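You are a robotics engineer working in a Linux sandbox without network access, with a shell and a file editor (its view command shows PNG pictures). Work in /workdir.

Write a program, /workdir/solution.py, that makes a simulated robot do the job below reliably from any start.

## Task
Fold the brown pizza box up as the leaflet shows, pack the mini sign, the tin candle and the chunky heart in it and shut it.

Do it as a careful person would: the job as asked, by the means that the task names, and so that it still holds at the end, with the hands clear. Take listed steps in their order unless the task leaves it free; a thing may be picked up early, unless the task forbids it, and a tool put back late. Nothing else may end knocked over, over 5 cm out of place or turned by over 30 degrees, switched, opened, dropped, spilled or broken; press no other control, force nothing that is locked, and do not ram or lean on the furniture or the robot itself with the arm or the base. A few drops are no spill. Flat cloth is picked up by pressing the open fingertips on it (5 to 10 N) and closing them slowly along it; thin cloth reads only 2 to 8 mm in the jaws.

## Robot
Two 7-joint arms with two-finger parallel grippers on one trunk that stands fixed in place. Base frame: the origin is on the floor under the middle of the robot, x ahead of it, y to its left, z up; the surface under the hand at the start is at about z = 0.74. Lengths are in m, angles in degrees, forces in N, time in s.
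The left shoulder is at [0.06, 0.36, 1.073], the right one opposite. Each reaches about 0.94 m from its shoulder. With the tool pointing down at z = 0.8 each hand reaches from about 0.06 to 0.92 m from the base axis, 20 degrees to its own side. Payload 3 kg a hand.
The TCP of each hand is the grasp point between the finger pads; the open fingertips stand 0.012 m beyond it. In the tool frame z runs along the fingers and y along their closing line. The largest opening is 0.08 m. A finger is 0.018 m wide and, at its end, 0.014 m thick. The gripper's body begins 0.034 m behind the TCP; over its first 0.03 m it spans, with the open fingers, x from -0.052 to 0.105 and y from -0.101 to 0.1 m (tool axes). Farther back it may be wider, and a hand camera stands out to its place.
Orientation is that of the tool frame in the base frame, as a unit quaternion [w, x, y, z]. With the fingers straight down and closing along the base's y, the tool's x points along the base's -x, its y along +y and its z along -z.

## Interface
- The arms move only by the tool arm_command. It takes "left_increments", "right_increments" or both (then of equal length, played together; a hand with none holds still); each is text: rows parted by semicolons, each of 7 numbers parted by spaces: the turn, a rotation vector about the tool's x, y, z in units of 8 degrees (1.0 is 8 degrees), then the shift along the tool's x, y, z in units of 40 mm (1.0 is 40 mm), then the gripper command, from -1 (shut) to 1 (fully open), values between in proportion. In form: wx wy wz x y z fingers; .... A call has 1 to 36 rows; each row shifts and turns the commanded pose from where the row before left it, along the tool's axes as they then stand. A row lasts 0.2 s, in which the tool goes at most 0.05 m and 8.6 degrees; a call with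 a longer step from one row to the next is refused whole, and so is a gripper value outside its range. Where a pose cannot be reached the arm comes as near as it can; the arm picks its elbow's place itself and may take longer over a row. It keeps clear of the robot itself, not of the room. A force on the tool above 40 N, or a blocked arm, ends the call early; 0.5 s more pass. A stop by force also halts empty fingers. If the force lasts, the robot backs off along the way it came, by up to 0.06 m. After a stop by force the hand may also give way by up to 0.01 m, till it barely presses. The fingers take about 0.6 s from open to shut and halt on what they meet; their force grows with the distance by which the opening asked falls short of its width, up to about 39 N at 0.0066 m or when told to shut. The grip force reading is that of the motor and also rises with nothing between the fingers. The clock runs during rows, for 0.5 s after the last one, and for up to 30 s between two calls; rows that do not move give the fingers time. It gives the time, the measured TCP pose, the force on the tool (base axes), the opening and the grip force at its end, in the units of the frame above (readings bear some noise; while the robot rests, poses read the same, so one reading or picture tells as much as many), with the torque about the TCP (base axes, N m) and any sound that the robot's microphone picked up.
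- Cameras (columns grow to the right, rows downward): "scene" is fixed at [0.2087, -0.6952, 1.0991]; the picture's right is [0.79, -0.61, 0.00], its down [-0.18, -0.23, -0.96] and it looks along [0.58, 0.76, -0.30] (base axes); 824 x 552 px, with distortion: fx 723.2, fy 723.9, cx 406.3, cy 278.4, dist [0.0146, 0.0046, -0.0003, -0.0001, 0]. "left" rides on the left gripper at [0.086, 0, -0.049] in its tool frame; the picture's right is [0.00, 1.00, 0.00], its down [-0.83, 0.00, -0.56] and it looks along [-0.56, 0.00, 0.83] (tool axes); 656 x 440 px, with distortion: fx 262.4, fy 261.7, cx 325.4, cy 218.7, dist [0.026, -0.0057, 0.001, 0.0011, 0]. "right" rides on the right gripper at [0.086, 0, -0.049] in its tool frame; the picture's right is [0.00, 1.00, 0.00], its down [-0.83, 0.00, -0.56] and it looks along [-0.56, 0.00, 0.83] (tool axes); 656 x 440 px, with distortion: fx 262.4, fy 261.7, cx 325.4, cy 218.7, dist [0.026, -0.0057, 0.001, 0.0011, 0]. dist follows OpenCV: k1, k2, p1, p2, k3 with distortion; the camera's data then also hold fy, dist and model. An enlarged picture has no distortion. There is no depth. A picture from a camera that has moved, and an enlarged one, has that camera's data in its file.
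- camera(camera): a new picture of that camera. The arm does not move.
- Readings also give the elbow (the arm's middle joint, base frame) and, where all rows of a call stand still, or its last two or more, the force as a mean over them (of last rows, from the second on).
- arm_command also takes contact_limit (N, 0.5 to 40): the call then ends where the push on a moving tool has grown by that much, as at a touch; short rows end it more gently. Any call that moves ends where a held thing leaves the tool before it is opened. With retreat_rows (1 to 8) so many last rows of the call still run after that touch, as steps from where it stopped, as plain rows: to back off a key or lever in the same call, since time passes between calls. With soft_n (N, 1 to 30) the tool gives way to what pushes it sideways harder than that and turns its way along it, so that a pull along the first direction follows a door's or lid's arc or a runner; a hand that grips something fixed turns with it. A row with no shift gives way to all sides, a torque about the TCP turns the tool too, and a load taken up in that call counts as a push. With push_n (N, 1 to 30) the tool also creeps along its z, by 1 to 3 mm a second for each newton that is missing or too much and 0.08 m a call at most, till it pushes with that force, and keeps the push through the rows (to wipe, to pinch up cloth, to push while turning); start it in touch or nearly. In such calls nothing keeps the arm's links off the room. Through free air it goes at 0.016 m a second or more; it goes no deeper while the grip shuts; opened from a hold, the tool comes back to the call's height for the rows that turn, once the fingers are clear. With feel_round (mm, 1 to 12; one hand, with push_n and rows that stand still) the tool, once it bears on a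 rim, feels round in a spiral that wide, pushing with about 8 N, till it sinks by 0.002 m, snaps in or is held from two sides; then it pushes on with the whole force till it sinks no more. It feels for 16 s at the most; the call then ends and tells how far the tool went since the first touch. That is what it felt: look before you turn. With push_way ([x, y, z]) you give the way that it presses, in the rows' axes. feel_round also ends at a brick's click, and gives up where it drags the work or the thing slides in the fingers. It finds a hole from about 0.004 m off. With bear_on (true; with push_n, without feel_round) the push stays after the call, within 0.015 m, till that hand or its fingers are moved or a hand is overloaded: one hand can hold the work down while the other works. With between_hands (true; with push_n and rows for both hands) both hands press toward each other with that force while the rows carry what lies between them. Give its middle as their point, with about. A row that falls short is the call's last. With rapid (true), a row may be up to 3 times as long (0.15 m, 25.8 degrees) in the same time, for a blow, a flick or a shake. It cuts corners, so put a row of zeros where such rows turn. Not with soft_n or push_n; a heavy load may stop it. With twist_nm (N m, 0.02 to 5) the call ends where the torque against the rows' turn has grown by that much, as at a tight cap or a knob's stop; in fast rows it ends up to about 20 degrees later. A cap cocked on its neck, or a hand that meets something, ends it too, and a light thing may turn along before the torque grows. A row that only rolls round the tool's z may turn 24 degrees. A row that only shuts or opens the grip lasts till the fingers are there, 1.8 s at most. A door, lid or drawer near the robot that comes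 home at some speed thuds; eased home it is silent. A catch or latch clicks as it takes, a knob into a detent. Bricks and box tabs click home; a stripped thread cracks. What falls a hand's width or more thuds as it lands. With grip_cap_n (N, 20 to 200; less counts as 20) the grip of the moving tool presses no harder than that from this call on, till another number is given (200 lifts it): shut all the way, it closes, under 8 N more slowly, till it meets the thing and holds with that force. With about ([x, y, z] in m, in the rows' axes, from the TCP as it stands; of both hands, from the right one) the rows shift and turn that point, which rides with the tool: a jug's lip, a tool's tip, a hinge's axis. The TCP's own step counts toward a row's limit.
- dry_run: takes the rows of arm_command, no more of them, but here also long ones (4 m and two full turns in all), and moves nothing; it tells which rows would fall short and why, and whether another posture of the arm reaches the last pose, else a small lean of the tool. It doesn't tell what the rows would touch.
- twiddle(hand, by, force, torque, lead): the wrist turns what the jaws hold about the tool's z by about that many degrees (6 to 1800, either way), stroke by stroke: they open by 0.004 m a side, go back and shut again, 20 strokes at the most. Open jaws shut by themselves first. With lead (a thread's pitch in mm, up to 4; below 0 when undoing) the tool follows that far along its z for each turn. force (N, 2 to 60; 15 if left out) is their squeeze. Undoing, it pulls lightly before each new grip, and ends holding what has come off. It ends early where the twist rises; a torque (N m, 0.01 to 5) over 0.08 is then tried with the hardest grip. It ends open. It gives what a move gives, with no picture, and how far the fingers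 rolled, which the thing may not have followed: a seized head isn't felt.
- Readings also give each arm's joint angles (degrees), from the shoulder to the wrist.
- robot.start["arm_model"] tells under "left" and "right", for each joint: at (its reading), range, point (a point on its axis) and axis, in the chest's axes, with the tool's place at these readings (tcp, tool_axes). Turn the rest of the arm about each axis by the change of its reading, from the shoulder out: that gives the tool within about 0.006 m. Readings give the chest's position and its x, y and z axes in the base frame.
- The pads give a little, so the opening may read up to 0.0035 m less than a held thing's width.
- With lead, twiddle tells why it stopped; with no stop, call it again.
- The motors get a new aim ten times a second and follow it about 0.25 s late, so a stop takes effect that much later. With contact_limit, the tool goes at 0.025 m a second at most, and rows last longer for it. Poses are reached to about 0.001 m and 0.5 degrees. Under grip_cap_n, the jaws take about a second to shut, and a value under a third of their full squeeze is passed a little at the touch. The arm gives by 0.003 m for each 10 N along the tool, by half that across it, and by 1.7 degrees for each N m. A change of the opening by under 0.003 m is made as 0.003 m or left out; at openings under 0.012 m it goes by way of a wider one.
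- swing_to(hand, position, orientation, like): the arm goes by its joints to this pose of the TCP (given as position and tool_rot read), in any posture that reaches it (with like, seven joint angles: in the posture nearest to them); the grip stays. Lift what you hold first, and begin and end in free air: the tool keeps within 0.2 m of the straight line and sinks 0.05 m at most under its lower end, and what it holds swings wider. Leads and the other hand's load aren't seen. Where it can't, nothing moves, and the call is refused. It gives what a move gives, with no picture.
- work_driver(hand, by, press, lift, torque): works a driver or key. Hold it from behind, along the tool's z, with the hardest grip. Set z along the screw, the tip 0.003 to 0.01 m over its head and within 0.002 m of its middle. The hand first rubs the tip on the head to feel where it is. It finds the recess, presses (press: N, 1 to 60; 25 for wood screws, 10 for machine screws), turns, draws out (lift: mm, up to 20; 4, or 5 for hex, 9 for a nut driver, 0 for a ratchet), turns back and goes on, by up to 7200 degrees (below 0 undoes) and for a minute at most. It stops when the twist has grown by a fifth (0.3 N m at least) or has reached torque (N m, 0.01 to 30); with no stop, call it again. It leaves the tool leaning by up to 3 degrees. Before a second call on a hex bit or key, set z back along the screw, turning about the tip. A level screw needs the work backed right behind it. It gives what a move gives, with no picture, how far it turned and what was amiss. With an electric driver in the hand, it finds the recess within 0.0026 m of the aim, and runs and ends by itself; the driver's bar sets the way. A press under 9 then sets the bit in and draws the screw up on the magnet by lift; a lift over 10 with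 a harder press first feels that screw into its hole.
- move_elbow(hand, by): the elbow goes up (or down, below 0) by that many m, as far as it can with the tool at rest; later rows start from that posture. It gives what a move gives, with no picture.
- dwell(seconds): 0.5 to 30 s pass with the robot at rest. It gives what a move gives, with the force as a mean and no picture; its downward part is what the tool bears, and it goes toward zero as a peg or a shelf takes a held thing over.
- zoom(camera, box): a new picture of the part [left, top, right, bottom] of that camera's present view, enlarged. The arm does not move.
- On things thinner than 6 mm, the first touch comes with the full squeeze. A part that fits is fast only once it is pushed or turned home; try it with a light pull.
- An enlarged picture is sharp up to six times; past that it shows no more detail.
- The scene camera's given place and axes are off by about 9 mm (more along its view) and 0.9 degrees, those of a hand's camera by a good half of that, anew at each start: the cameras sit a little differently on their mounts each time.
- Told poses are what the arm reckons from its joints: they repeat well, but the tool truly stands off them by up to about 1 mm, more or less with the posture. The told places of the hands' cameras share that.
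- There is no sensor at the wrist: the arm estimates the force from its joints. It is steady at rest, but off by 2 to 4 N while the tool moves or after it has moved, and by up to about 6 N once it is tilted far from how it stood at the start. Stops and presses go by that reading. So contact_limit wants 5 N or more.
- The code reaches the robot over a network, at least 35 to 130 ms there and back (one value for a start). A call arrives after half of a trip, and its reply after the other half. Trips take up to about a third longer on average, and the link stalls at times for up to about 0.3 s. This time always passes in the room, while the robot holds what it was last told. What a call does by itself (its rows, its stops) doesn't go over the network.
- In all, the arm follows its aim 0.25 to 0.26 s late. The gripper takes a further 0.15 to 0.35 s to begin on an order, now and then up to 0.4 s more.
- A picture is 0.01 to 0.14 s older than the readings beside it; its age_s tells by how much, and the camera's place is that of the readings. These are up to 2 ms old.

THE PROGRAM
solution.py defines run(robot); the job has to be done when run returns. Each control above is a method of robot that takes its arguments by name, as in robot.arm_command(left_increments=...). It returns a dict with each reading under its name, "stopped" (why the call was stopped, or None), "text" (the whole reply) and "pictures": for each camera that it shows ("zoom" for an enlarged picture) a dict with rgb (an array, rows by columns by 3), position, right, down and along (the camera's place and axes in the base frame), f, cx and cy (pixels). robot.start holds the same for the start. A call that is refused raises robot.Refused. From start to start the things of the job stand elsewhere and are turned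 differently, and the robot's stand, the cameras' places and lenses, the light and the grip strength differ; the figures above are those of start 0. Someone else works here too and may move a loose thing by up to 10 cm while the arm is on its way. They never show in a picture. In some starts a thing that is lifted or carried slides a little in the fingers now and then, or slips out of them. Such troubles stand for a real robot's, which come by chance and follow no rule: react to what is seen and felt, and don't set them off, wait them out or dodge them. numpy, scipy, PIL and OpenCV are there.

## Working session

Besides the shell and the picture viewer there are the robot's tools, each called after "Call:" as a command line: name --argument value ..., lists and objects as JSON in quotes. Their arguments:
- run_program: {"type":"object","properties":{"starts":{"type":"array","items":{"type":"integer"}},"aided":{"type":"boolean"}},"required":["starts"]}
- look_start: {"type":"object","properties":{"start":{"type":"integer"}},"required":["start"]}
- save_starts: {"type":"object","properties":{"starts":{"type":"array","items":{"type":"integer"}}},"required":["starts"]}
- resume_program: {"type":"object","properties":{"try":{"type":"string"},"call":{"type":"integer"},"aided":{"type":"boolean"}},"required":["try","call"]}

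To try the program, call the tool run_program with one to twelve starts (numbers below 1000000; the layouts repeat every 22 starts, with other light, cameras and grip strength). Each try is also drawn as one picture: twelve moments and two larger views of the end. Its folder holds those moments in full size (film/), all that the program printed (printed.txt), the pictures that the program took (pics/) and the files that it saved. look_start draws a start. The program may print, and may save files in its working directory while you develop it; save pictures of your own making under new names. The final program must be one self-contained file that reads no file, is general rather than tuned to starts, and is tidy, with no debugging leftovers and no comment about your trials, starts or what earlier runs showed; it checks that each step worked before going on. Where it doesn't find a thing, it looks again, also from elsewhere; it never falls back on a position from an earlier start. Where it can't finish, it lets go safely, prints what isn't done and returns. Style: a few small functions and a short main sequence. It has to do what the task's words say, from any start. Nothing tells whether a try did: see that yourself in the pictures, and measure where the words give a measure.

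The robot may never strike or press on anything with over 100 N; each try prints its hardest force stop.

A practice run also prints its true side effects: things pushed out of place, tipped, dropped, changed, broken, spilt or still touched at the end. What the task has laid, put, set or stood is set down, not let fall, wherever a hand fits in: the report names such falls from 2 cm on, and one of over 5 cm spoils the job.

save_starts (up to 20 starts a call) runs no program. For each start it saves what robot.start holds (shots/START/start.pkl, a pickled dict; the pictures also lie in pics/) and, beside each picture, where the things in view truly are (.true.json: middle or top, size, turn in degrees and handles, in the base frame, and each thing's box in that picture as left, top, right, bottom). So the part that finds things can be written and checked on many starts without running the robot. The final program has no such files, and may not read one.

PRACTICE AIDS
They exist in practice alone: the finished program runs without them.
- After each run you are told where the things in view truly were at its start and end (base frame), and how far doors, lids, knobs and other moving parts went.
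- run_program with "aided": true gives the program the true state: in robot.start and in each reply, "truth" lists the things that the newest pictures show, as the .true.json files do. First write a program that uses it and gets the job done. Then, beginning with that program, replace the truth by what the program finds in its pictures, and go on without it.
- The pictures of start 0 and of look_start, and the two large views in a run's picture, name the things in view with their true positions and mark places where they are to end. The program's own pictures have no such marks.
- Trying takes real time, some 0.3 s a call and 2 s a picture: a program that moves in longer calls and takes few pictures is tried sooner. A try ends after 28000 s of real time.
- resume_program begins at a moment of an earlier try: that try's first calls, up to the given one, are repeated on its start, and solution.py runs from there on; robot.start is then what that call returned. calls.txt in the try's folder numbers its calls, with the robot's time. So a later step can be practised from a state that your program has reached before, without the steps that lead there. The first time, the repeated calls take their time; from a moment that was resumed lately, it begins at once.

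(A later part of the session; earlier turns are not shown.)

```bash
cd /workdir; cat dev/a_base.py dev/b_vis.py
```

```text
"""Fold the pizza box, pack the sign, the candle and the heart in it, and shut it.

Lengths are in mm and angles in degrees. The box's frame lies on the table under the middle of its
base, with x toward the far side wall and y toward the front wall.
"""
import re
from collections import defaultdict
from contextlib import suppress
from itertools import product

import cv2
import numpy as np
from numpy.linalg import norm
from scipy.optimize import least_squares
from scipy.spatial.distance import cdist
from scipy.spatial.transform import Rotation

TOP = 740.0
STILL = (None, None, None)


class Stopped(Exception):
    """A move did not go as planned; the step may be tried again."""


class Unfinished(Exception):
    """The job cannot be carried on."""


# ------------------------------------------------------------------ geometry

def vec(*a):
    return np.array(a, float)


def sin(a):
    return np.sin(np.radians(a))


def cos(a):
    return np.cos(np.radians(a))


def turn(x, y, z):
    return Rotation.from_rotvec(np.radians([x, y, z])).as_matrix()


def attitude(heading, lean_x=0, lean_y=0):
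    """The tool pointing down, its camera toward `heading`, its wrist leaning toward +x and +y."""
    return turn(-lean_y, lean_x, 0) @ turn(0, 0, heading) @ turn(180, 0, 0)


class Frame:
    """A level frame on the table."""

    def __init__(self, x, y, yaw):
        self.o, self.yaw, self.R = vec(x, y, TOP), yaw, turn(0, 0, yaw)

    def at(self, x, y, z=0):
        return self.o + self.R @ vec(x, y, z)

    def local(self, p):
        return (p - self.o) @ self.R

    def sub(self, x, y, yaw):
        return Frame(*self.at(x, y)[:2], self.yaw + yaw)

    def toward(self, other, share):
        return Frame(*(self.o + share * (other.o - self.o))[:2], self.yaw + share * (other.yaw - self.yaw))

    def tool(self, x, y, z, heading, lean=(0, 0), width=80, point=(0, 0, 12)):
        """The hand's pose (position, attitude, opening) that puts `point` of the tool at x, y, z."""
        R = self.R @ attitude(heading, *lean)
        return self.at(x, y, z) - R @ vec(*point), R, width


ROOM = Frame(0, 0, 0)


def rect(x0, x1, y0, y1):
    return [(x0, y0), (x1, y0), (x1, y1), (x0, y1)]


def mirrored(*half):
    return [*half, *[(-x, y) for x, y in half[::-1]]]


def side_panels(name, s):
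    def flip(*outline):
        return [(x * s, y) for x, y in outline]
    side = name + ' side'
    return {side: ('base', (86.6 * s, 0), (s, 0), flip(*rect(86.6, 134.6, -88.2, 88.2))),
            name + ' front ear': (side, (0, 88.2), (0, 1), flip((90, 88.2), (133, 88.2), (133, 127.5), (122.5, 147), (90, 147))),
            name + ' back ear': (side, (0, -88.2), (0, -1), flip((90, -88.2), (133, -88.2), (133, -123), (122.5, -143), (90, -143))),
            name + ' wing': ('lid', (82 * s, 0), (s, 0), flip((82, -305), (122.3, -290), (122.3, -192), (112.5, -173), (99, -157), (82, -145)))}


# The blank's panels: the parent, a point of the crease, the way outward from it, and the outline when flat.
PANELS = {'base': (None, None, None, rect(-86.6, 86.6, -91.5, 91.5)),
          'front wall': ('base', (0, 91.5), (0, 1), rect(-85, 85, 91.5, 139.7)),
          'wall top': ('front wall', (0, 139.7), (0, 1), rect(-83.5, 83.5, 139.7, 146.4)),
          'inner wall': ('wall top', (0, 146.4), (0, 1), mirrored((83.5, 146.4), (81.5, 191.5), (65, 191.5), (63, 194.5), (33, 194.5), (31, 191.5))),
          'back wall': ('base', (0, -91.5), (0, -1), rect(-85, 85, -139.7, -91.5)),
          'lid': ('back wall', (0, -139.7), (0, -1), rect(-82, 82, -312.5, -139.7)),
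          'flap': ('lid', (0, -312.5), (0, -1), mirrored((76, -312.5), (65.5, -351.7))),
          **side_panels('far', 1), **side_panels('near', -1)}


def folded(name, angles):
    """The turn and shift that take a panel from the flat blank to its place at these crease angles."""
    parent, point, out, _ = PANELS[name]
    if parent is None:
        return np.eye(3), np.zeros(3)
    R, o = turn(*(angles.get(name, 0) * vec(out[1], -out[0], 0))), vec(*point, 1.5)
    Rp, tp = folded(parent, angles)
    return Rp @ R, Rp @ (o - R @ o) + tp


def carried(name, angles, x, y):
    """Where a point of a panel's outer face comes to be."""
    R, t = folded(name, angles)
    return R @ vec(x, y, 0) + t


class Box(Frame):
    """Where the box is, and how far its creases are bent."""

    def __init__(self, x, y, yaw, angles=()):
        super().__init__(x, y, yaw)
        self.angles = dict(angles)

    def moved(self, frame):
        return Box(*frame.o[:2], frame.yaw, self.angles)

    def bent(self, angles):
        return Box(*self.o[:2], self.yaw, {**self.angles, **angles})

    def panel(self, name, points):
        R, t = folded(name, self.angles)
        return (points @ R.T + t) @ self.R.T + self.o

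    def outlines(self):
        return [self.panel(name, np.c_[outline, np.zeros(len(outline))]) for name, (*_, outline) in PANELS.items()]

    def faces(self):
        """Each panel's outline as it is seen from above: on its inner face when flat, on its outer face when upright."""
        for name, (*_, outline) in PANELS.items():
            yield name, np.c_[outline, np.full(len(outline), np.clip(4 * folded(name, self.angles)[0][2, 2], 0, 3))]


def along_outline(outline, step):
    """Points all round a polygon, and the side that each lies on."""
    sides = np.roll(outline, -1, 0) - outline
    counts = np.maximum(norm(sides, axis=1) // step, 1).astype(int)
    points = [corner + side * (np.arange(n)[:, None] + 0.5) / n for corner, side, n in zip(outline, sides, counts)]
    return np.concatenate(points), np.repeat(sides, counts, 0)


# ------------------------------------------------------------------ moving

class Hand:
    """One arm. It keeps track of the commanded pose (p, R, w), which the rows are relative to."""

    def __init__(self, robot, name):
        self.robot, self.name, self.side = robot, name, 1 if name == 'left' else -1
        self.shoulder, self.mount = vec(60, 360 * self.side, 1073), np.zeros(7)
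        self.reply, self.way_out, self.other, self.clicks = robot.start, np.zeros(3), None, 0
        self.w = self.width
        self.sync()

    def read(self, key):
        return np.array(self.reply[self.name + '_' + key])

    @property
    def width(self):
        return float(self.read('width')) * 1000

    def pose(self):
        return self.read('position') * 1000, Rotation.from_quat(self.read('tool_rot')[[1, 2, 3, 0]]).as_matrix()

    def point(self, x=0, y=0, z=12):
        p, R = self.pose()
        return p + R @ vec(x, y, z)

    def sync(self):
        (self.p, self.R), self.crept = self.pose(), False

    def angles(self, R):
        """The heading, as the wrist's range has it, and the lean of an attitude."""
        up = -R[:, 2]
        lean = np.degrees(up[:2] / np.sinc(np.arccos(np.clip(up[2], -1, 1)) / np.pi))
        x = turn(lean[1], -lean[0], 0) @ R[:, 0]
        low = -70 * self.side
        return vec((np.degrees(np.arctan2(x[1], x[0])) - low) % 360 + low, *lean)

    def path(self, way, step=40, swing=7.5):
        """One pose for each row on the way through the given ones, in which None keeps a part as it is."""
        poses = [(self.p, self.R, self.w)]
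        for goal in way:
            p, R, w = (old if new is None else new for old, new in zip(poses[-1], goal))
            p0, a0, a = poses[-1][0], self.angles(poses[-1][1]), self.angles(R)
            n = max(1, int(np.ceil(max(norm(p - p0) / step, norm(a - a0) / swing) - 1e-6)))
            poses += [(p0 + t * (p - p0), attitude(*(a0 + t * (a - a0))), w) for t in np.arange(1, n + 1) / n]
        return poses[1:]

    def rows(self, poses):
        rows = []
        for p, R, w in poses:
            spin = np.degrees(Rotation.from_matrix(self.R.T @ R).as_rotvec())
            rows.append(' '.join('%.5f' % v for v in (*spin / 8, *(p - self.p) @ self.R / 40, np.clip(w / 40 - 1, -1, 1))))
            self.p, self.R, self.w = p, R, w
        return ';'.join(rows)

    def go(self, *way, step=40, swing=7.5, push=None, **options):
        if push is not None:
            options.update(push_n=float(norm(push)), push_way=list(push @ self.R / norm(push)))
        return play({self: self.path(way, step, swing)}, **options)

    def can(self, *way):
        """Whether the arm could go through these poses."""
        state = self.p, self.R, self.w
        rows = self.rows(self.path(way, 150, 30))
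        self.p, self.R, self.w = state
        try:
            return self.name + ' hand would fall short' not in self.robot.dry_run(**{self.name + '_increments': rows})
        except self.robot.Refused:
            return False

    def swing(self, p, R, joints):
        """Go to a pose by the joints, in the posture that is nearest to these angles."""
        with suppress(self.robot.Refused):
            quaternion = np.roll(Rotation.from_matrix(R).as_quat(), 1)
            self.reply = self.other.reply = self.robot.swing_to(hand=self.name, position=list(p / 1000), orientation=list(quaternion), like=list(joints))
            self.sync()

    def shift(self, d, w=None, **options):
        return self.go((self.p + d, None, w), **options)

    def jaws(self, w):
        self.go((None, None, w), *[STILL] * 4)

    def press(self, force, **options):
        self.go(*[STILL] * 4, push=vec(0, 0, -force), **options)

    def touch(self, depth=9):
        """Sink slowly until the fingers meet something."""
        if not self.shift(vec(0, 0, -depth), step=0.5, contact_limit=6):
            raise Stopped('nothing was felt under the %s hand' % self.name)

    def above(self, height):
        """The pose at least this high over the present one, and nearer the shoulder if the arm is stretched."""
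        out = (self.p - self.shoulder)[:2]
        return vec(*self.shoulder[:2] + out * min(1, 740 / norm(out)), max(self.p[2], TOP + height)), None, None

    def enter(self, pose, height=70, aside=60):
        """Come to the pose from above and from the hand's own side."""
        p, R, w = pose
        z = max(p[2] + 15, TOP + height)
        self.go((vec(*self.p[:2], max(self.p[2], z)), None, None), (vec(p[0], p[1] + aside * self.side, z), R, w), (vec(*p[:2], z), R, w), pose)

    def leave(self, d, w=None):
        """Go clear of what the hand bears on."""
        self.go((self.p + d, None, w), STILL, step=25)
        self.sync()


def play(paths, **options):
    """Send hands along their paths, together. True if a touch that was asked for ended the move."""
    count, first = max(map(len, paths.values())), next(iter(paths))
    for i in range(0, count, 36):
        rows = {hand.name + '_increments': hand.rows((path + path[-1:] * count)[i:min(i + 36, count)]) for hand, path in paths.items()}
        first.reply = first.other.reply = reply = first.robot.arm_command(**rows, **options)
        first.clicks += sum(line.count('click') for line in reply['text'].splitlines() if 'heard' in line)
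        trouble = reply['stopped']
        for hand in paths:
            hand.crept = hand.crept or 'push_n' in options
            if not hand.crept and norm(hand.pose()[0] - hand.p) > 6 + norm(hand.read('wrist_force')):
                trouble = trouble or 'the %s hand fell short' % hand.name
        if trouble:
            for hand in (first, first.other):
                if hand in paths or not hand.crept:
                    hand.sync()
            # Card that only leaned on open fingers counts as held, too; that it has left them does no harm.
            if any('(%s hand): the held thing' % hand.name in trouble and hand.w > 0 for hand in (first, first.other)):
                row = i + int(re.search(r'row (\d+)', trouble)[1])
                return play({hand: hand.path(path[min(row, len(path)) - 1:]) for hand, path in paths.items()}, **options)
            if reply['stopped'] and 'contact_limit' in options:
                return True
            raise Stopped(trouble)
    return False


# ------------------------------------------------------------------ seeing

XS, YS = np.arange(330, 1150, 4.0), np.arange(-680, 640, 4.0)


class View:
    """A hand camera's picture, its colours measured against the table's grey.

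    `mount` holds the camera's errors: a turn, a shift, and by how many pixels colours bleed."""

    def __init__(self, picture, mount):
        self.mount = mount
        self.eye, self.axes = vec(*picture['position']) * 1000, np.array([picture[k] for k in ('right', 'down', 'along')])
        self.f, self.c = vec(picture['f'], picture['fy']), vec(picture['cx'], picture['cy'])
        K = vec([self.f[0], 0, self.c[0]], [0, self.f[1], self.c[1]], [0, 0, 1])
        rgb = cv2.GaussianBlur(cv2.undistort(picture['rgb'], K, vec(*picture['dist'])).astype(np.float32) + 1, (0, 0), 0.8)
        sample = self.plan(rgb, np.arange(540, 920, 4), np.arange(-440, 400, 4), 0).reshape(-1, 3)
        sample = sample[sample.min(1) > 50] if (sample.min(1) > 50).any() else rgb.reshape(-1, 3)
        warmth = sample[:, 0] / sample[:, 2]
        self.rgb = rgb / np.median(sample[warmth < np.percentile(warmth, 10) + 0.1], 0)
        red, green, blue = np.moveaxis(self.rgb, 2, 0)
        light, self.warmth = self.rgb.mean(2), red - blue
        self.brown = np.clip(self.warmth / light / 0.15 - 0.7, 0, 1) * (red < 1.8 * green)
        # These two are above 1 on what is red or white, and below it on the table and the card.
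        self.red = (red - 2 * green + blue) / light / 0.3
        self.white = light / 1.13 * np.clip(2 - self.warmth / light / 0.11, 0, 1)

    def pixel(self, P):
        q = (P - self.eye) @ self.axes.T @ turn(*self.mount[:3]) + self.mount[3:6]
        return q[..., :2] / np.maximum(q[..., 2:], 1) * self.f + self.c

    def ground(self, uv):
        """Where the rays through these pixels meet the table's plane."""
        back = turn(*self.mount[:3]).T @ self.axes
        eye = self.eye - self.mount[3:6] @ back
        ray = np.concatenate([(uv - self.c) / self.f, np.ones_like(uv[..., :1])], -1) @ back
        return eye + ray * (TOP - eye[2]) / np.minimum(ray[..., 2:], -0.01)

    @staticmethod
    def read(image, uv):
        """The image at these pixels; NaN at its rim and where the open fingers are."""
        values = cv2.remap(image.astype(np.float32), uv.astype(np.float32), None, cv2.INTER_LINEAR)
        u, v = abs(uv[..., 0] / image.shape[1] - 0.5), uv[..., 1] / image.shape[0]
        values[(u > 0.475) | (v < 0.03) | (v > np.interp(u, (0.12, 0.13, 0.25, 0.475), (0.97, 0.64, 0.64, 0.9)))] = np.nan
        return values

    def plan(self, image, xs, ys, z):
        """The image as a map of the level z above the table."""
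        return self.read(image, self.pixel(grid(xs, ys, [TOP + z])[:, :, 0]))

    def card(self, table):
        """For each pixel, from -1 to 1, whether it shows card. Beyond the table's edge, the floor is a redder, paler brown."""
        uv = grid(*map(np.arange, self.brown.shape))[..., ::-1].astype(float)
        over_table = table.holds(self.ground(uv))
        tone = cv2.blur((self.rgb[..., 1] - self.rgb[..., 2]) / np.maximum(self.warmth, 0.01) + 0.17 * self.warmth / self.rgb.mean(2), (5, 5))
        usual = np.median(np.r_[tone[over_table & (self.brown > 0.9)], 0.64])
        likely = np.where(over_table, 1, np.clip((tone - usual) / 0.025 + 1.3, -1, 1))
        return np.nan_to_num(self.read(self.brown * (1 + likely) - 1, uv))

    def hide(self, points):
        """Take no notice of the colours of the thing that these points span."""
        hidden = cv2.dilate(fill(self.brown.shape, [hull(np.clip(self.pixel(points), -2000, 2000))]), np.ones((13, 13))) > 0
        self.white[hidden] = self.brown[hidden] = np.nan

    def silhouette(self, box, panels=PANELS):
        return fill(self.brown.shape, [self.pixel(box.panel(name, face)) for name, face in box.faces() if name in panels])


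def grid(*axes):
    return np.stack(np.meshgrid(*axes, indexing='ij'), -1)


def hull(points):
    return cv2.convexHull(points.astype(np.float32))[:, 0]


def fill(shape, polygons):
    mask = np.zeros(shape, np.float32)
    for polygon in polygons:
        cv2.fillPoly(mask, [np.round(np.clip(polygon, -2000, 2000) * 16).astype(np.int32)], 1, shift=4)
    return mask


def cells(points):
    """Row and column of these places in a map over XS and YS."""
    return (points[..., :2] - (XS[0], YS[0])) / (XS[1] - XS[0])


def covered(polygons, margin):
    """The map of what lies within `margin` of these polygons."""
    free = 1 - fill((len(XS), len(YS)), [cells(polygon)[:, ::-1] for polygon in polygons])
    return cv2.distanceTransform(free.astype(np.uint8), cv2.DIST_L2, 5) * (XS[1] - XS[0]) <= margin


def common(views, colour, xs, ys, z):
    """How much of a colour all the views that see a place find there."""
    return np.nan_to_num(np.fmin.reduce([view.plan(getattr(view, colour), xs, ys, z) for view in views]))


def above(plan, level):
    return np.clip((plan - level) / 0.12 + 0.5, 0, 1)


def match(plan, xs, ys, shape, yaws, rim, shadow=(), rim_weight=1):
    """The frame in which a shape best matches a map, and how much it stands out from its rim (0 to 1).

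    What the shape covers when shifted by `shadow` may look like it or not."""
    cell, best = xs[1] - xs[0], []
    half, width = int((norm(np.concatenate(shape), axis=1).max() + 3 * rim) / cell), int(rim / cell) * 2 + 1
    plan = np.pad(plan, half)
    for yaw in yaws:
        polygons = [polygon @ turn(0, 0, yaw)[:2, :2].T for polygon in shape]
        shadows = [hull(np.r_[polygon, polygon + shadow]) for polygon in polygons if len(shadow)]
        inside, most = (fill((2 * half + 1,) * 2, [p[:, ::-1] / cell + half for p in some]) for some in (polygons, polygons + shadows))
        around = cv2.dilate(most, cv2.getStructuringElement(cv2.MORPH_ELLIPSE, (width, width))) - most
        _, score, _, (j, i) = cv2.minMaxLoc(cv2.matchTemplate(plan, inside / inside.sum() - rim_weight * around / around.sum(), cv2.TM_CCORR))
        best.append((score, xs[i], ys[j], yaw))
    score, *pose = max(best)
    return Frame(*pose), score


class Table:
    """The top's edges: the first long line in front of the flat blank, and two lines the top's width apart."""

    WIDTH = 818

    def __init__(self, views, box):
        maps = np.array([view.plan(view.rgb, XS, YS, 0) for view in views])
        maps[:, covered(box.outlines(), 12)] = np.nan
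        # The last two views look back over the edge, and are judged as one.
        across = self.lines(np.hstack(maps[-2:, :, abs(YS + 40) < 380])[None], 40) * (XS < box.at(0, -80)[0])
        if across.max() < 0.1:
            raise Stopped("the table's edge was not seen")
        self.near = np.average(XS, weights=across ** 2 * (abs(XS - XS[across >= max(0.1, across.max() / 2)].max() + 2) < 7))
        along = self.lines(maps[:, abs(XS - self.near - 200) < 185].swapaxes(1, 2), 10)
        rights = np.arange(YS[0], YS[-1] - self.WIDTH)
        both = np.interp(rights, YS, along) * np.interp(rights + self.WIDTH, YS, along)
        if both.max() < 0.02:
            raise Stopped("the table's sides were not seen")
        self.right, self.left = rights[both.argmax()] + vec(0, self.WIDTH)

    @staticmethod
    def lines(maps, least):
        """For each row of the maps, the change of colour across most of it, in the view that shows it best."""
        steps = norm(maps[:, 2:] - maps[:, :-2], axis=-1)
        return np.pad(np.max([[np.percentile(row[row > 0], 35) if (row > 0).sum() > least else 0 for row in rows] for rows in steps], 0), 1)

    def holds(self, P, margin=0):
        return (P[..., 0] > self.near + margin) & (P[..., 1] > self.right + margin) & (P[..., 1] < self.left - margin)


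def find_leaflet(views, box, table):
    """Points all over the front and the ends of the wedge that the leaflet forms as it leans back from its lower edge."""
    where = table.holds(grid(XS, YS), 10) & (abs(XS - table.near - 400) < 130)[:, None] & ~covered(box.outlines(), 4)
    printed = [np.maximum(above(view.plan(view.white, XS, YS, 5), 1), view.plan(view.brown, XS, YS, 5)) for view in views]
    foot, score = match(np.nan_to_num(np.fmin.reduce(printed)) * where, XS, YS, [vec(*rect(0, 24, -210, 210))], range(-30, 31, 2), 28, (400, 0))
    if score < 0.4:
        raise Stopped('the leaflet was not seen')
    return np.array([foot.at(x, y, z) for x in range(0, 136, 6) for y in range(-216, 217, 12) for z in range(2 * x * (abs(y) < 216), 2 * x + 1, 12)])


def find_box(views, angles):
    """Roughly where the box is, from the brown that is seen."""
    footprint = [outline[:, :2] for outline in Box(0, 0, 0, angles).outlines() if outline[:, 2].max() < TOP + 70]
    frame, _ = match(common(views, 'brown', XS, YS, 3), XS, YS, footprint, range(-180, 180, 3), 20)
    return Box(*frame.o[:2], frame.yaw, angles)


def guess_angles(views, box, table, expected):
    """Bend these creases and slide the box lengthwise, so that its silhouette best covers what looks like card."""
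    evidence = [view.card(table) for view in views]

    def support(bent):
        surprise = sum(abs(bent.angles[crease] - angle) for crease, angle in expected.items())
        # Packed items that show speak against a lid over them.
        return sum((view.silhouette(bent) * e + view.silhouette(bent, ['lid']) * np.minimum(e, 0)).sum() for view, e in zip(views, evidence)) - 2 * surprise

    sprung, unchanged = ({crease: 0.55 * angle for crease, angle in expected.items()}, {crease: box.angles.get(crease, 0) for crease in expected})
    box = max([box.bent(angles).moved(box.sub(0, y, 0)) for angles in (expected, sprung, unchanged) for y in range(-36, 37, 12)], key=support)
    for crease in expected:
        box = max(box, *[box.bent({crease: angle}) for angle in range(0, 111, 10)], key=support)
    return box


def edge_marks(view, box, reach):
    """Points on the box's silhouette, panel by panel, with where their edge is seen and the way across it."""
    mask, steps, marks = view.silhouette(box), np.arange(-reach - 2, reach + 2.1, 0.5), []
    for name, face in box.faces():
        points, sides = along_outline(face, 5)
        uv = view.pixel(box.panel(name, points))
        along = view.pixel(box.panel(name, points + 0.01 * sides)) - uv
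        across = along[:, ::-1] * (1, -1) / (norm(along, axis=1, keepdims=True) + 1e-9)
        cover = view.read(mask, uv[:, None] + across[:, None] * vec(-4, -2, 2, 4)[:, None])
        across *= np.where(cover[:, :1] > 0.5, 1, -1)
        warmth, brown = (view.read(image, uv[:, None] + across[:, None] * steps[:, None]) for image in (view.warmth, view.brown))
        fall = np.nan_to_num((warmth[:, :-8] - warmth[:, 8:]) * (brown[:, :-8] - brown[:, 8:] > 0.4))
        weights = np.fmax(-np.diff(warmth), 0) ** 2 * (abs(np.arange(len(steps) - 1) - fall.argmax(1)[:, None] - 3.5) < 5)
        seen = uv + across * (weights @ (steps[1:] - 0.25) / (weights.sum(1) + 1e-9))[:, None]
        keep = (abs(cover @ (1, 1, -1, -1)) == 2) & np.isfinite(warmth).all(1) & (fall.max(1) > 0.1)
        if keep.any():
            marks.append((view, name, points[keep], seen[keep], across[keep]))
    return marks


def fit_box(views, box, creases=(), mounts=()):
    """Fit the box's place, these creases and these camera mounts to the edges seen. None if the edges disagree."""
    x = start = vec(*box.o[:2], box.yaw, *[box.angles[crease] for crease in creases], *np.ravel(mounts))
    spread = vec(20, 20, 5, *[4] * len(creases), *[0.5, 0.5, 0.5, 5, 5, 7, 1] * len(mounts))

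    def state(x):
        for mount, value in zip(mounts, x[3 + len(creases):].reshape(-1, 7)):
            mount[:] = value
        return Box(*x[:3], {**box.angles, **dict(zip(creases, x[3:]))})

    def misses(x):
        now = state(x)
        return np.concatenate([[], *[((view.pixel(now.panel(name, points)) - seen) * across).sum(1) + view.mount[6]
                                     for view, name, points, seen, across in marks]])

    for reach in (14, 10, 6, 6):
        marks = [mark for view in views for mark in edge_marks(view, state(x), reach)]
        x = least_squares(lambda x: np.r_[np.arctan(misses(x) * 4 / reach) * reach / 4, (x - start) / spread], x, x_scale=spread, max_nfev=8).x
    agree = abs(misses(x)) < 2
    return state(x) if agree.sum() > max(70, 0.7 * len(agree)) else None


class Item:
    """A thing to pack. It is gripped across its own y axis, and looks the same when turned by `period`."""

    def __init__(self, name, colour, outline, height, width, period, spot):
        self.name, self.colour, self.outline, self.height = name, colour, np.array(outline), height
        self.width, self.period, self.spot, self.frame = width, period, spot, None

    def points(self, frame):
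        rim = along_outline(self.outline, 8)[0]
        return np.array([frame.at(*p, z) for p in rim for z in (self.height - 12, self.height)])

    def gone(self, views):
        """Whether bare table shows where the item was."""
        top = np.array([[self.frame.at(*p, self.height) for p in along_outline(0.7 * self.outline, 4)[0]]])
        own, brown = (vec(*[view.read(getattr(view, colour), view.pixel(top)).mean() for view in views]) for colour in (self.colour, 'brown'))
        return ((own < 1) & (brown < 0.2)).any() and not (own > 1).any()

    def best_match(self, views, xs, ys, yaws, flank=()):
        """Where the item's top matches best, be it in light or in shade; None if it is not clearly seen."""
        lettering = np.ones((int(2.5 / (xs[1] - xs[0])) * 2 + 1,) * 2)
        plan = cv2.morphologyEx(common(views, self.colour, xs, ys, self.height), cv2.MORPH_CLOSE, lettering)
        matches = [match(above(plan, level), xs, ys, [self.outline], yaws, 10, flank, 2) for level in (0.7, 0.85, 1, 1.12)]
        frame, score = max(matches, key=lambda found: found[1])
        return frame if score > 0.64 else None

    def find(self, views, table):
        """Look for the item all over the table; True if it is seen."""
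        xs, ys = np.arange(table.near - 20, table.near + 530, 2.5), np.arange(table.right - 20, table.left + 20, 2.5)
        frame = self.best_match(views, xs, ys, range(0, self.period, 6))
        if frame:
            self.frame = frame
            self.sight(min(views, key=lambda view: norm(view.eye - frame.o)), 70)
        return bool(frame)

    def sight(self, view, around=150):
        """Place the item exactly from one close view, in which its flanks show too; True if it is seen."""
        frame = self.frame
        for reach, cell in ((around, 2), (60, 0.7)):
            xs, ys = (np.arange(-reach, reach, cell) + frame.o[i] for i in (0, 1))
            yaws = range(0, self.period, 6) if cell > 1 else frame.yaw + np.arange(-6, 6.1, 1.5) * (self.period > 1)
            frame = self.best_match([view], xs, ys, yaws, (view.eye - frame.o)[:2] * self.height / (view.eye[2] - TOP))
            if not frame:
                return False
        self.frame = frame
        return True


def things_to_pack():
    """The items, each with its place in the box and the heading of the hand that sets it there."""
    a = np.arange(0, 360, 10)
    heart = np.c_[28 * sin(a) ** 3, 1.76 * (2.5 + 13 * cos(a) - 5 * cos(2 * a) - 2 * cos(3 * a) - cos(4 * a))]
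    return [Item('mini sign', 'white', rect(-45, 45, -25, 25), 22, 49.3, 180, (28, 19, 270)),
            Item('tin candle', 'white', 25.5 * np.c_[cos(a), sin(a)], 32, 52.7, 1, (-42, 25, 360)),
            Item('chunky heart', 'red', heart, 20, 48.8, 360, (-26, -47, 90))]
```

```bash
cd /workdir; cat dev/c_job.py
```

```text
# ------------------------------------------------------------------ keeping track

# Where the left and the right hand look from: x, y, height of the fingertips, heading.
OVER_TABLE = (((520, 200, 280, 180), (520, -240, 280, 180)), ((690, 340, 280, 90), (690, -390, 280, 270)))
OVER_BLANK = (((10, 150, 230, 90), (10, -300, 230, 270)),)
OVER_TRAY = (((0, 90, 240, 90), (-150, -160, 250, 180)),)
OVER_STATION = (((-70, 20, 240, 180), (170, -30, 240, 360)),)
# With the elbows out, the wrists keep clear of each other when the hands work side by side.
ELBOWS_UP, ELBOWS_OUT = (-14, 12, 11, 113, -2, 55, -92), (-70, 38, 78, 112, -42, 66, -84)
# With the elbow level, a hand close to its shoulder can lean toward it.
ELBOW_LEVEL = (-74, 72, 95, 105, -70, 90, -58)


class Job:
    """The hands, and what is known of the table and the things on it."""

    def __init__(self, robot):
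        self.robot = robot
        self.hands = self.left, self.right = Hand(robot, 'left'), Hand(robot, 'right')
        self.left.other, self.right.other = self.right, self.left
        self.items, self.packed, self.locked = things_to_pack(), [], {}
        self.box = self.table = self.leaflet = self.station = None
        self.stances = OVER_BLANK

    def view(self, hand):
        view = View(self.robot.camera(camera=hand.name)['pictures'][hand.name], hand.mount)
        if self.leaflet is not None:
            view.hide(self.leaflet)
        return view

    def views(self, frame, stances, aside=0):
        """Pictures from these stances; with `aside`, from so much higher and farther out."""
        views = []
        for pair in stances:
            ways = {}
            for hand, (x, y, z, heading) in zip(self.hands, pair):
                ways[hand] = hand.path([hand.above(z + aside), frame.tool(x, y + aside * hand.side, z + aside, heading)])
            with suppress(Stopped):
                play(ways)
            views += [self.view(hand) for hand in self.hands]
        return views

    def survey(self):
        """Find the blank, the table, the leaflet and the items, and learn how the cameras sit."""
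        for aside in (0, 40, -40, 80):
            for hand in self.hands:
                hand.mount[:] = 0
            views = self.views(ROOM, OVER_TABLE, aside)
            self.box = fit_box(views, find_box(views, {}), mounts=[hand.mount for hand in self.hands])
            with suppress(Stopped):
                if self.box:
                    self.table = Table(views, self.box)
                    self.leaflet = find_leaflet(views, self.box, self.table)
                    break
        else:
            raise Unfinished('the blank, the table and the leaflet were not all found')
        for view in views:
            view.hide(self.leaflet)
        for item in self.items:
            self.search(item, views)

    def search(self, item, views=()):
        """Find the item in these views, or else in new ones."""
        for aside in (0, -70, 60, -120, None):
            if views and any(item.find(some, self.table) for some in (views, *zip(views))):
                return
            if aside is not None:
                views = self.views(ROOM, OVER_TABLE, aside if self.stances is OVER_BLANK else abs(aside))
        raise Unfinished('the %s was not found' % item.name)

    def look(self, expected):
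        """See where the box is now and how it is bent, given the creases that should have changed. Check on the items."""
        for aside in (0, 70, 130):
            views = self.views(self.box, self.stances, aside)
            seen = self.measure(views, self.box, expected) or self.measure(views, find_box(views, self.box.bent(expected).angles), expected)
            if seen:
                self.box = seen
                for item in self.items:
                    if item not in self.packed and item.gone(views):
                        self.search(item, views)
                return
        raise Unfinished('the box was not recognised')

    def measure(self, views, place, expected):
        """The box as these views show it. The creases are judged a second time once its place is known well."""
        for _ in range(2):
            box = place and guess_angles(views, self.box.moved(place), self.table, expected)
            place = box and fit_box(views, box, [crease for crease in box.angles if crease not in self.locked])
        return place

    def let_go(self):
        """Open what is gripped and take both hands off the work, the one that pushed first."""
        for hand in sorted(self.hands, key=lambda hand: -norm(hand.way_out)):
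            with suppress(Stopped):
                if hand.w < 45 and hand.width > 1:
                    hand.jaws(80 if hand.w else min(80, hand.width + 25))
                if hand.way_out.any():
                    hand.leave(hand.way_out)
            with suppress(Stopped):
                hand.leave(vec(0, 0, max(0, TOP + 130 - hand.p[2])))
            hand.way_out = np.zeros(3)

    def stand_back(self, posture):
        """Wait high up, each hand on its own side."""
        goals = {hand: ROOM.tool(660, 30 + 400 * hand.side, 260, 180 - 90 * hand.side) for hand in self.hands}
        with suppress(Stopped):
            play({hand: hand.path([hand.above(260), goal]) for hand, goal in goals.items()})
        for hand, (p, R, _) in goals.items():
            if norm(hand.p - p) > 10 or abs(hand.read('joint angles') - posture)[:3].max() > 20:
                hand.swing(p, R, posture)


# ------------------------------------------------------------------ carrying

# Where the card and the hands come near the table during the folding, in the box's frame.
WORKROOM = [rect(-150, 150, -305, 190), rect(0, 185, 35, 115), rect(0, 172, -300, -240), rect(-95, 95, 0, 205),
            rect(-33, 33, 0, 285), rect(-150, 135, -392, 0), rect(-30, 70, -425, 0)]
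# The same while the blank is squared up.
PUSHROOM = [rect(-108, 108, 160, 190), rect(-148, 148, -256, -226)]


# The hand's body, camera and wrist as boxes in the tool's frame, drawn out upward over the last of its way down.
HAND = [((-30, -101, -190), (30, 101, -34)), ((-52, -30, -200), (105, 30, -50)), ((-50, -50, -380), (50, 50, -100))]


class Grip:
    """How a hand holds an item: its heading in the item's frame, and its lean about and across the closing line."""

    def __init__(self, hand, item, heading, pitch=0, roll=0):
        self.hand, self.item, self.heading, self.pitch, self.roll = hand, item, heading, pitch, roll
        self.opening, self.height, self.penalty = item.width + 22, max(9, item.height - 19), 3 * abs(pitch) + 6 * abs(roll)

    def pose(self, frame, z=0, width=None):
        z += self.height + 0.3 * abs(self.roll)
        return frame.sub(0, 0, self.heading).tool(0, 0, z, 0, (-self.pitch, self.roll), self.opening if width is None else width)

    def holds(self):
        return self.hand.w == 0 and abs(self.hand.width - self.item.width) < 8

    def clearance(self, frame, obstacles):
        """How far the hand stays off the obstacles; zero if it is out of reach or would meet the table."""
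        p, R, w = self.pose(frame)
        to_shoulder = (self.hand.shoulder - p) @ R + (0, 0, 210)
        boxes = vec(*HAND, ((-9, -w / 2 - 15, -34), (9, w / 2 + 15, 12)))
        if np.hypot(norm(to_shoulder[:2]) - 88, to_shoulder[2]) > 705 or p[2] + (boxes * R[2]).min(1).sum(1).min() < TOP + 2:
            return 0
        points = ((obstacles[obstacles[:, 2] > TOP + 7] - p) @ R)[:, None]
        return norm(points - np.clip(points, boxes[:, 0], boxes[:, 1]), axis=-1).min()

    def cost(self, obstacles):
        frame = self.item.frame
        room, twist = self.clearance(frame, obstacles), abs(self.hand.angles(self.pose(frame)[1])[0] - 180 + 60 * self.hand.side)
        if room < 6 or twist > 170:
            return np.inf
        return self.penalty + 500 / (min(room, 35) - 5) + twist / 20 + abs(frame.o[1] - self.hand.shoulder[1]) / 5


class Touch(Grip):
    """The shut fingertips just over the item's top, to slide it out of a place where it cannot be gripped."""

    def __init__(self, hand, item, heading, pitch, roll):
        super().__init__(hand, item, heading, pitch, roll)
        self.opening, self.height, self.penalty = 0, item.height + 4 + 9 * sin(abs(pitch)), 250 + abs(pitch) + abs(roll)


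def obstacles_to(job, item):
    card = [along_outline(outline, 8)[0] for outline in job.box.outlines()]
    return np.concatenate([job.leaflet, *card, *[other.points(other.frame) for other in job.items if other is not item]])


def gap(points, obstacles):
    """How far things on the table are from these points, seen from above."""
    return cdist(points[:, :2], obstacles[obstacles[:, 2] < TOP + 40, :2]).min()


def way_to(job, hand, pose, z):
    """The way, at the height z, to above a pose, by a lane that is clear of both the leaflet and the lid."""
    (x, y, _), R, w = pose
    lane = job.table.near + 115
    return [(vec(*hand.p[:2], z), None, None), (vec(lane, hand.p[1], z), None, None), (vec(lane, y, z), R, w), (vec(x, y, z), R, w)]


def choose_grip(job, item):
    """The plainest grip, or else touch, that is within reach and clear of other things."""
    grips = product(range(0, 360, 15 if item.period == 1 else 180), (0, -8, 8, -16, 16, -24, 24, 32, 40, 46), (0, 5, -5, 10, -10))
    touches = product(range(0, 360, 20), (0, -15, -28, 15, 30, 45, 60), (0, -20, 20))
    options = [kind(hand, item, *stance) for kind, stances in ((Grip, grips), (Touch, touches)) for stance in stances for hand in job.hands]
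    obstacles = obstacles_to(job, item)
    costs = vec(*[grip.cost(obstacles) for grip in options])
    for grip in [options[i] for i in costs.argsort()[:60] if costs[i] < np.inf]:
        pose = grip.pose(item.frame)
        if grip.hand.can(*way_to(job, grip.hand, pose, TOP + 260)[:3], (pose[0] - 100 * pose[1][:, 2], None, None), pose):
            return grip
    raise Unfinished('the %s is out of reach' % item.name)


def sight(job, grip, frame):
    """Look at the item from just behind the grip; True if it is seen."""
    p, R, _ = grip.pose(frame)
    grip.hand.go((p - 100 * R[:, 2], R, 80))
    grip.item.frame = frame
    return grip.item.sight(job.view(grip.hand))


def slide_nearer(job, grip):
    """Press on the item's top and draw it toward the shoulder, by the way that is clearest."""
    item, hand, obstacles = grip.item, grip.hand, obstacles_to(job, grip.item)

    def room(d):
        points = np.concatenate([item.points(item.frame) + share * d for share in np.linspace(0.2, 1, 9)])
        return min(20, gap(points, obstacles)) * job.table.holds(item.frame.o + d, 30)

    inward = (hand.shoulder - item.frame.o) * (1, 1, 0)
    d = max([turn(0, 0, bearing) @ inward * 55 / norm(inward) for bearing in (0, 15, -15, 30, -30, 45, -45, 60, -60)], key=room)
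    hand.touch(12)
    hand.shift(vec(0, 0, -3.5))
    hand.shift(d, step=4)
    hand.leave(vec(0, 0, 30))
    sight(job, grip, Frame(*(item.frame.o + d)[:2], item.frame.yaw)) or job.search(item)


def pick(job, item):
    """Take hold of the item, which may not be where it was seen last. Gives the grip."""
    for _ in range(7):
        job.stand_back(ELBOWS_UP)
        grip, known = choose_grip(job, item), item.frame
        hand = grip.hand
        hand.go(*way_to(job, hand, grip.pose(known), TOP + 260)[:3])
        if not sight(job, grip, known):
            job.search(item)
            continue
        turned = (item.frame.yaw - known.yaw + item.period / 2) % item.period - item.period / 2
        item.frame = Frame(*item.frame.o[:2], known.yaw + turned)
        if norm(item.frame.o - known.o) < 15 and abs(turned) < 12:
            p, R, w = grip.pose(item.frame)
            hand.go((p - 40 * R[:, 2], R, w))
            if not hand.go((p, R, w), step=5, contact_limit=10):
                if isinstance(grip, Touch):
                    slide_nearer(job, grip)
                    continue
                hand.jaws(0)
                if abs(hand.width - item.width) < 2.5:
                    return grip
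                hand.jaws(80)
            hand.go((p - 100 * R[:, 2], R, 80))
    raise Unfinished('the %s could not be gripped' % item.name)


def lower(job, grip, frame, level):
    """Carry the item over what stands in its way and lower it until it touches. Gives how much too high that is."""
    hand, grip.roll = grip.hand, 0
    p, R, w = grip.pose(frame, level, 0)
    clear = 62 if job.box.angles else 42
    hand.go(*way_to(job, hand, (p, R, w), p[2] - level + clear), step=25, swing=6)
    if not grip.holds():
        raise Stopped('the %s has slipped' % grip.item.name)
    hand.go((p + vec(0, 0, 5), R, w), step=5, contact_limit=8) or hand.touch(12)
    return hand.pose()[0][2] - p[2]


def release(job, grip, frame, slack):
    hand = grip.hand
    hand.shift(vec(0, 0, 0.5))
    hand.jaws(hand.width + slack)
    hand.shift(-70 * hand.R[:, 2], step=20)
    sight(job, grip, frame) or job.search(grip.item)


def route(job):
    """The places on the box's way to its station. The open blank is dragged there as it lies, and then squared up."""
    stop = job.station.sub(0, -137, job.box.yaw - job.station.yaw).sub(0, 137, 0)
    direct = job.locked or (abs(stop.o - job.box.o)[:2] < (25, 12)).all()
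    return [job.box, job.station] if direct else [job.box, stop, job.station]


def workroom(job):
    """The map of where no item may stand: round the folding station, and on the box's way there."""
    places = route(job)
    legs = [[start.toward(end, share) for share in np.linspace(0, 1, 15)] for start, end in zip(places, places[1:])]
    polygons = [outline for leg in legs for frame in leg for outline in job.box.moved(frame).outlines()]
    for frames, shapes in (([job.station], WORKROOM), (legs[-1], PUSHROOM)):
        polygons += [np.array([frame.at(*corner) for corner in shape]) for frame in frames for shape in shapes]
    return covered(polygons, 6)


def within(area, points):
    return area[tuple(np.clip(cells(points).round().astype(int), 0, np.subtract(area.shape, 1)).T)].any()


def parking_place(job, grip):
    """The nearest place out of the way at which the item can be set down, and later taken with an upright hand."""
    item, hand, obstacles = grip.item, grip.hand, obstacles_to(job, grip.item)
    taken = cv2.dilate(workroom(job).astype(np.uint8), np.ones((5, 5))) > 0
    places = grid(XS[::3], YS[::3])
    places = places[job.table.holds(places, 30) & ~taken[::3, ::3] & (norm(places - hand.shoulder[:2], axis=-1) < 772)]
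    options = [(norm(place - item.frame.o[:2]) + abs(by) / 2, *place, item.frame.yaw + by) for place in places for by in range(-180, 180, 30)]
    for least in (25, 15, 9):
        for _, *pose in sorted(options):
            frame = Frame(*pose)
            points = item.points(frame)
            if within(taken, points) or not job.table.holds(points, -3).all() or gap(points, obstacles) < least + 10:
                continue
            grips = Grip(hand, item, grip.heading, grip.pitch), Grip(hand, item, grip.heading)
            if all(g.clearance(frame, obstacles) > least for g in grips) and hand.can(*way_to(job, hand, grips[0].pose(frame), TOP + 70), grips[0].pose(frame)):
                return frame
    return item.frame


def park(job, grip):
    frame = parking_place(job, grip)
    lower(job, grip, frame, 0)
    release(job, grip, frame, 20)


def carry(job, item, put):
    """Pick the item and put it somewhere. If that goes wrong, set it aside or let go of it low, and find it again."""
    with suppress(Stopped):
        grip = pick(job, item)
        with suppress(Stopped):
            return put(job, grip)
        if grip.holds():
            with suppress(Stopped):
                return park(job, grip)
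            grip.hand.touch(90)
    job.let_go()
    job.search(item)


def make_room(job):
    """Move the items that are in the way of the folding."""
    for _ in range(8):
        area = workroom(job)
        blocking = [item for item in job.items if within(area, item.points(item.frame))]
        if not blocking:
            return
        carry(job, min(blocking, key=lambda item: item.frame.o[0]), park)
    raise Unfinished('there is no room to fold the box')


def put_in_box(job, grip):
    """Set the item on its spot in the box. One that is held askew, or meets something, is set aside for a new grip."""
    item, (x, y, heading) = grip.item, grip.item.spot
    frame = job.box.sub(x, y, heading - grip.heading)
    if grip.pitch or lower(job, grip, frame, 3) > 9:
        return park(job, grip)
    release(job, grip, frame, 7)


def pack(job, item):
    for _ in range(6):
        carry(job, item, put_in_box)
        job.look({})
        x, y, _ = job.box.local(item.points(item.frame)).T
        if abs(x).max() < 80 and -88 < y.min() and y.max() < 78:
            return job.packed.append(item)
    raise Unfinished('the %s is not in the box' % item.name)
```

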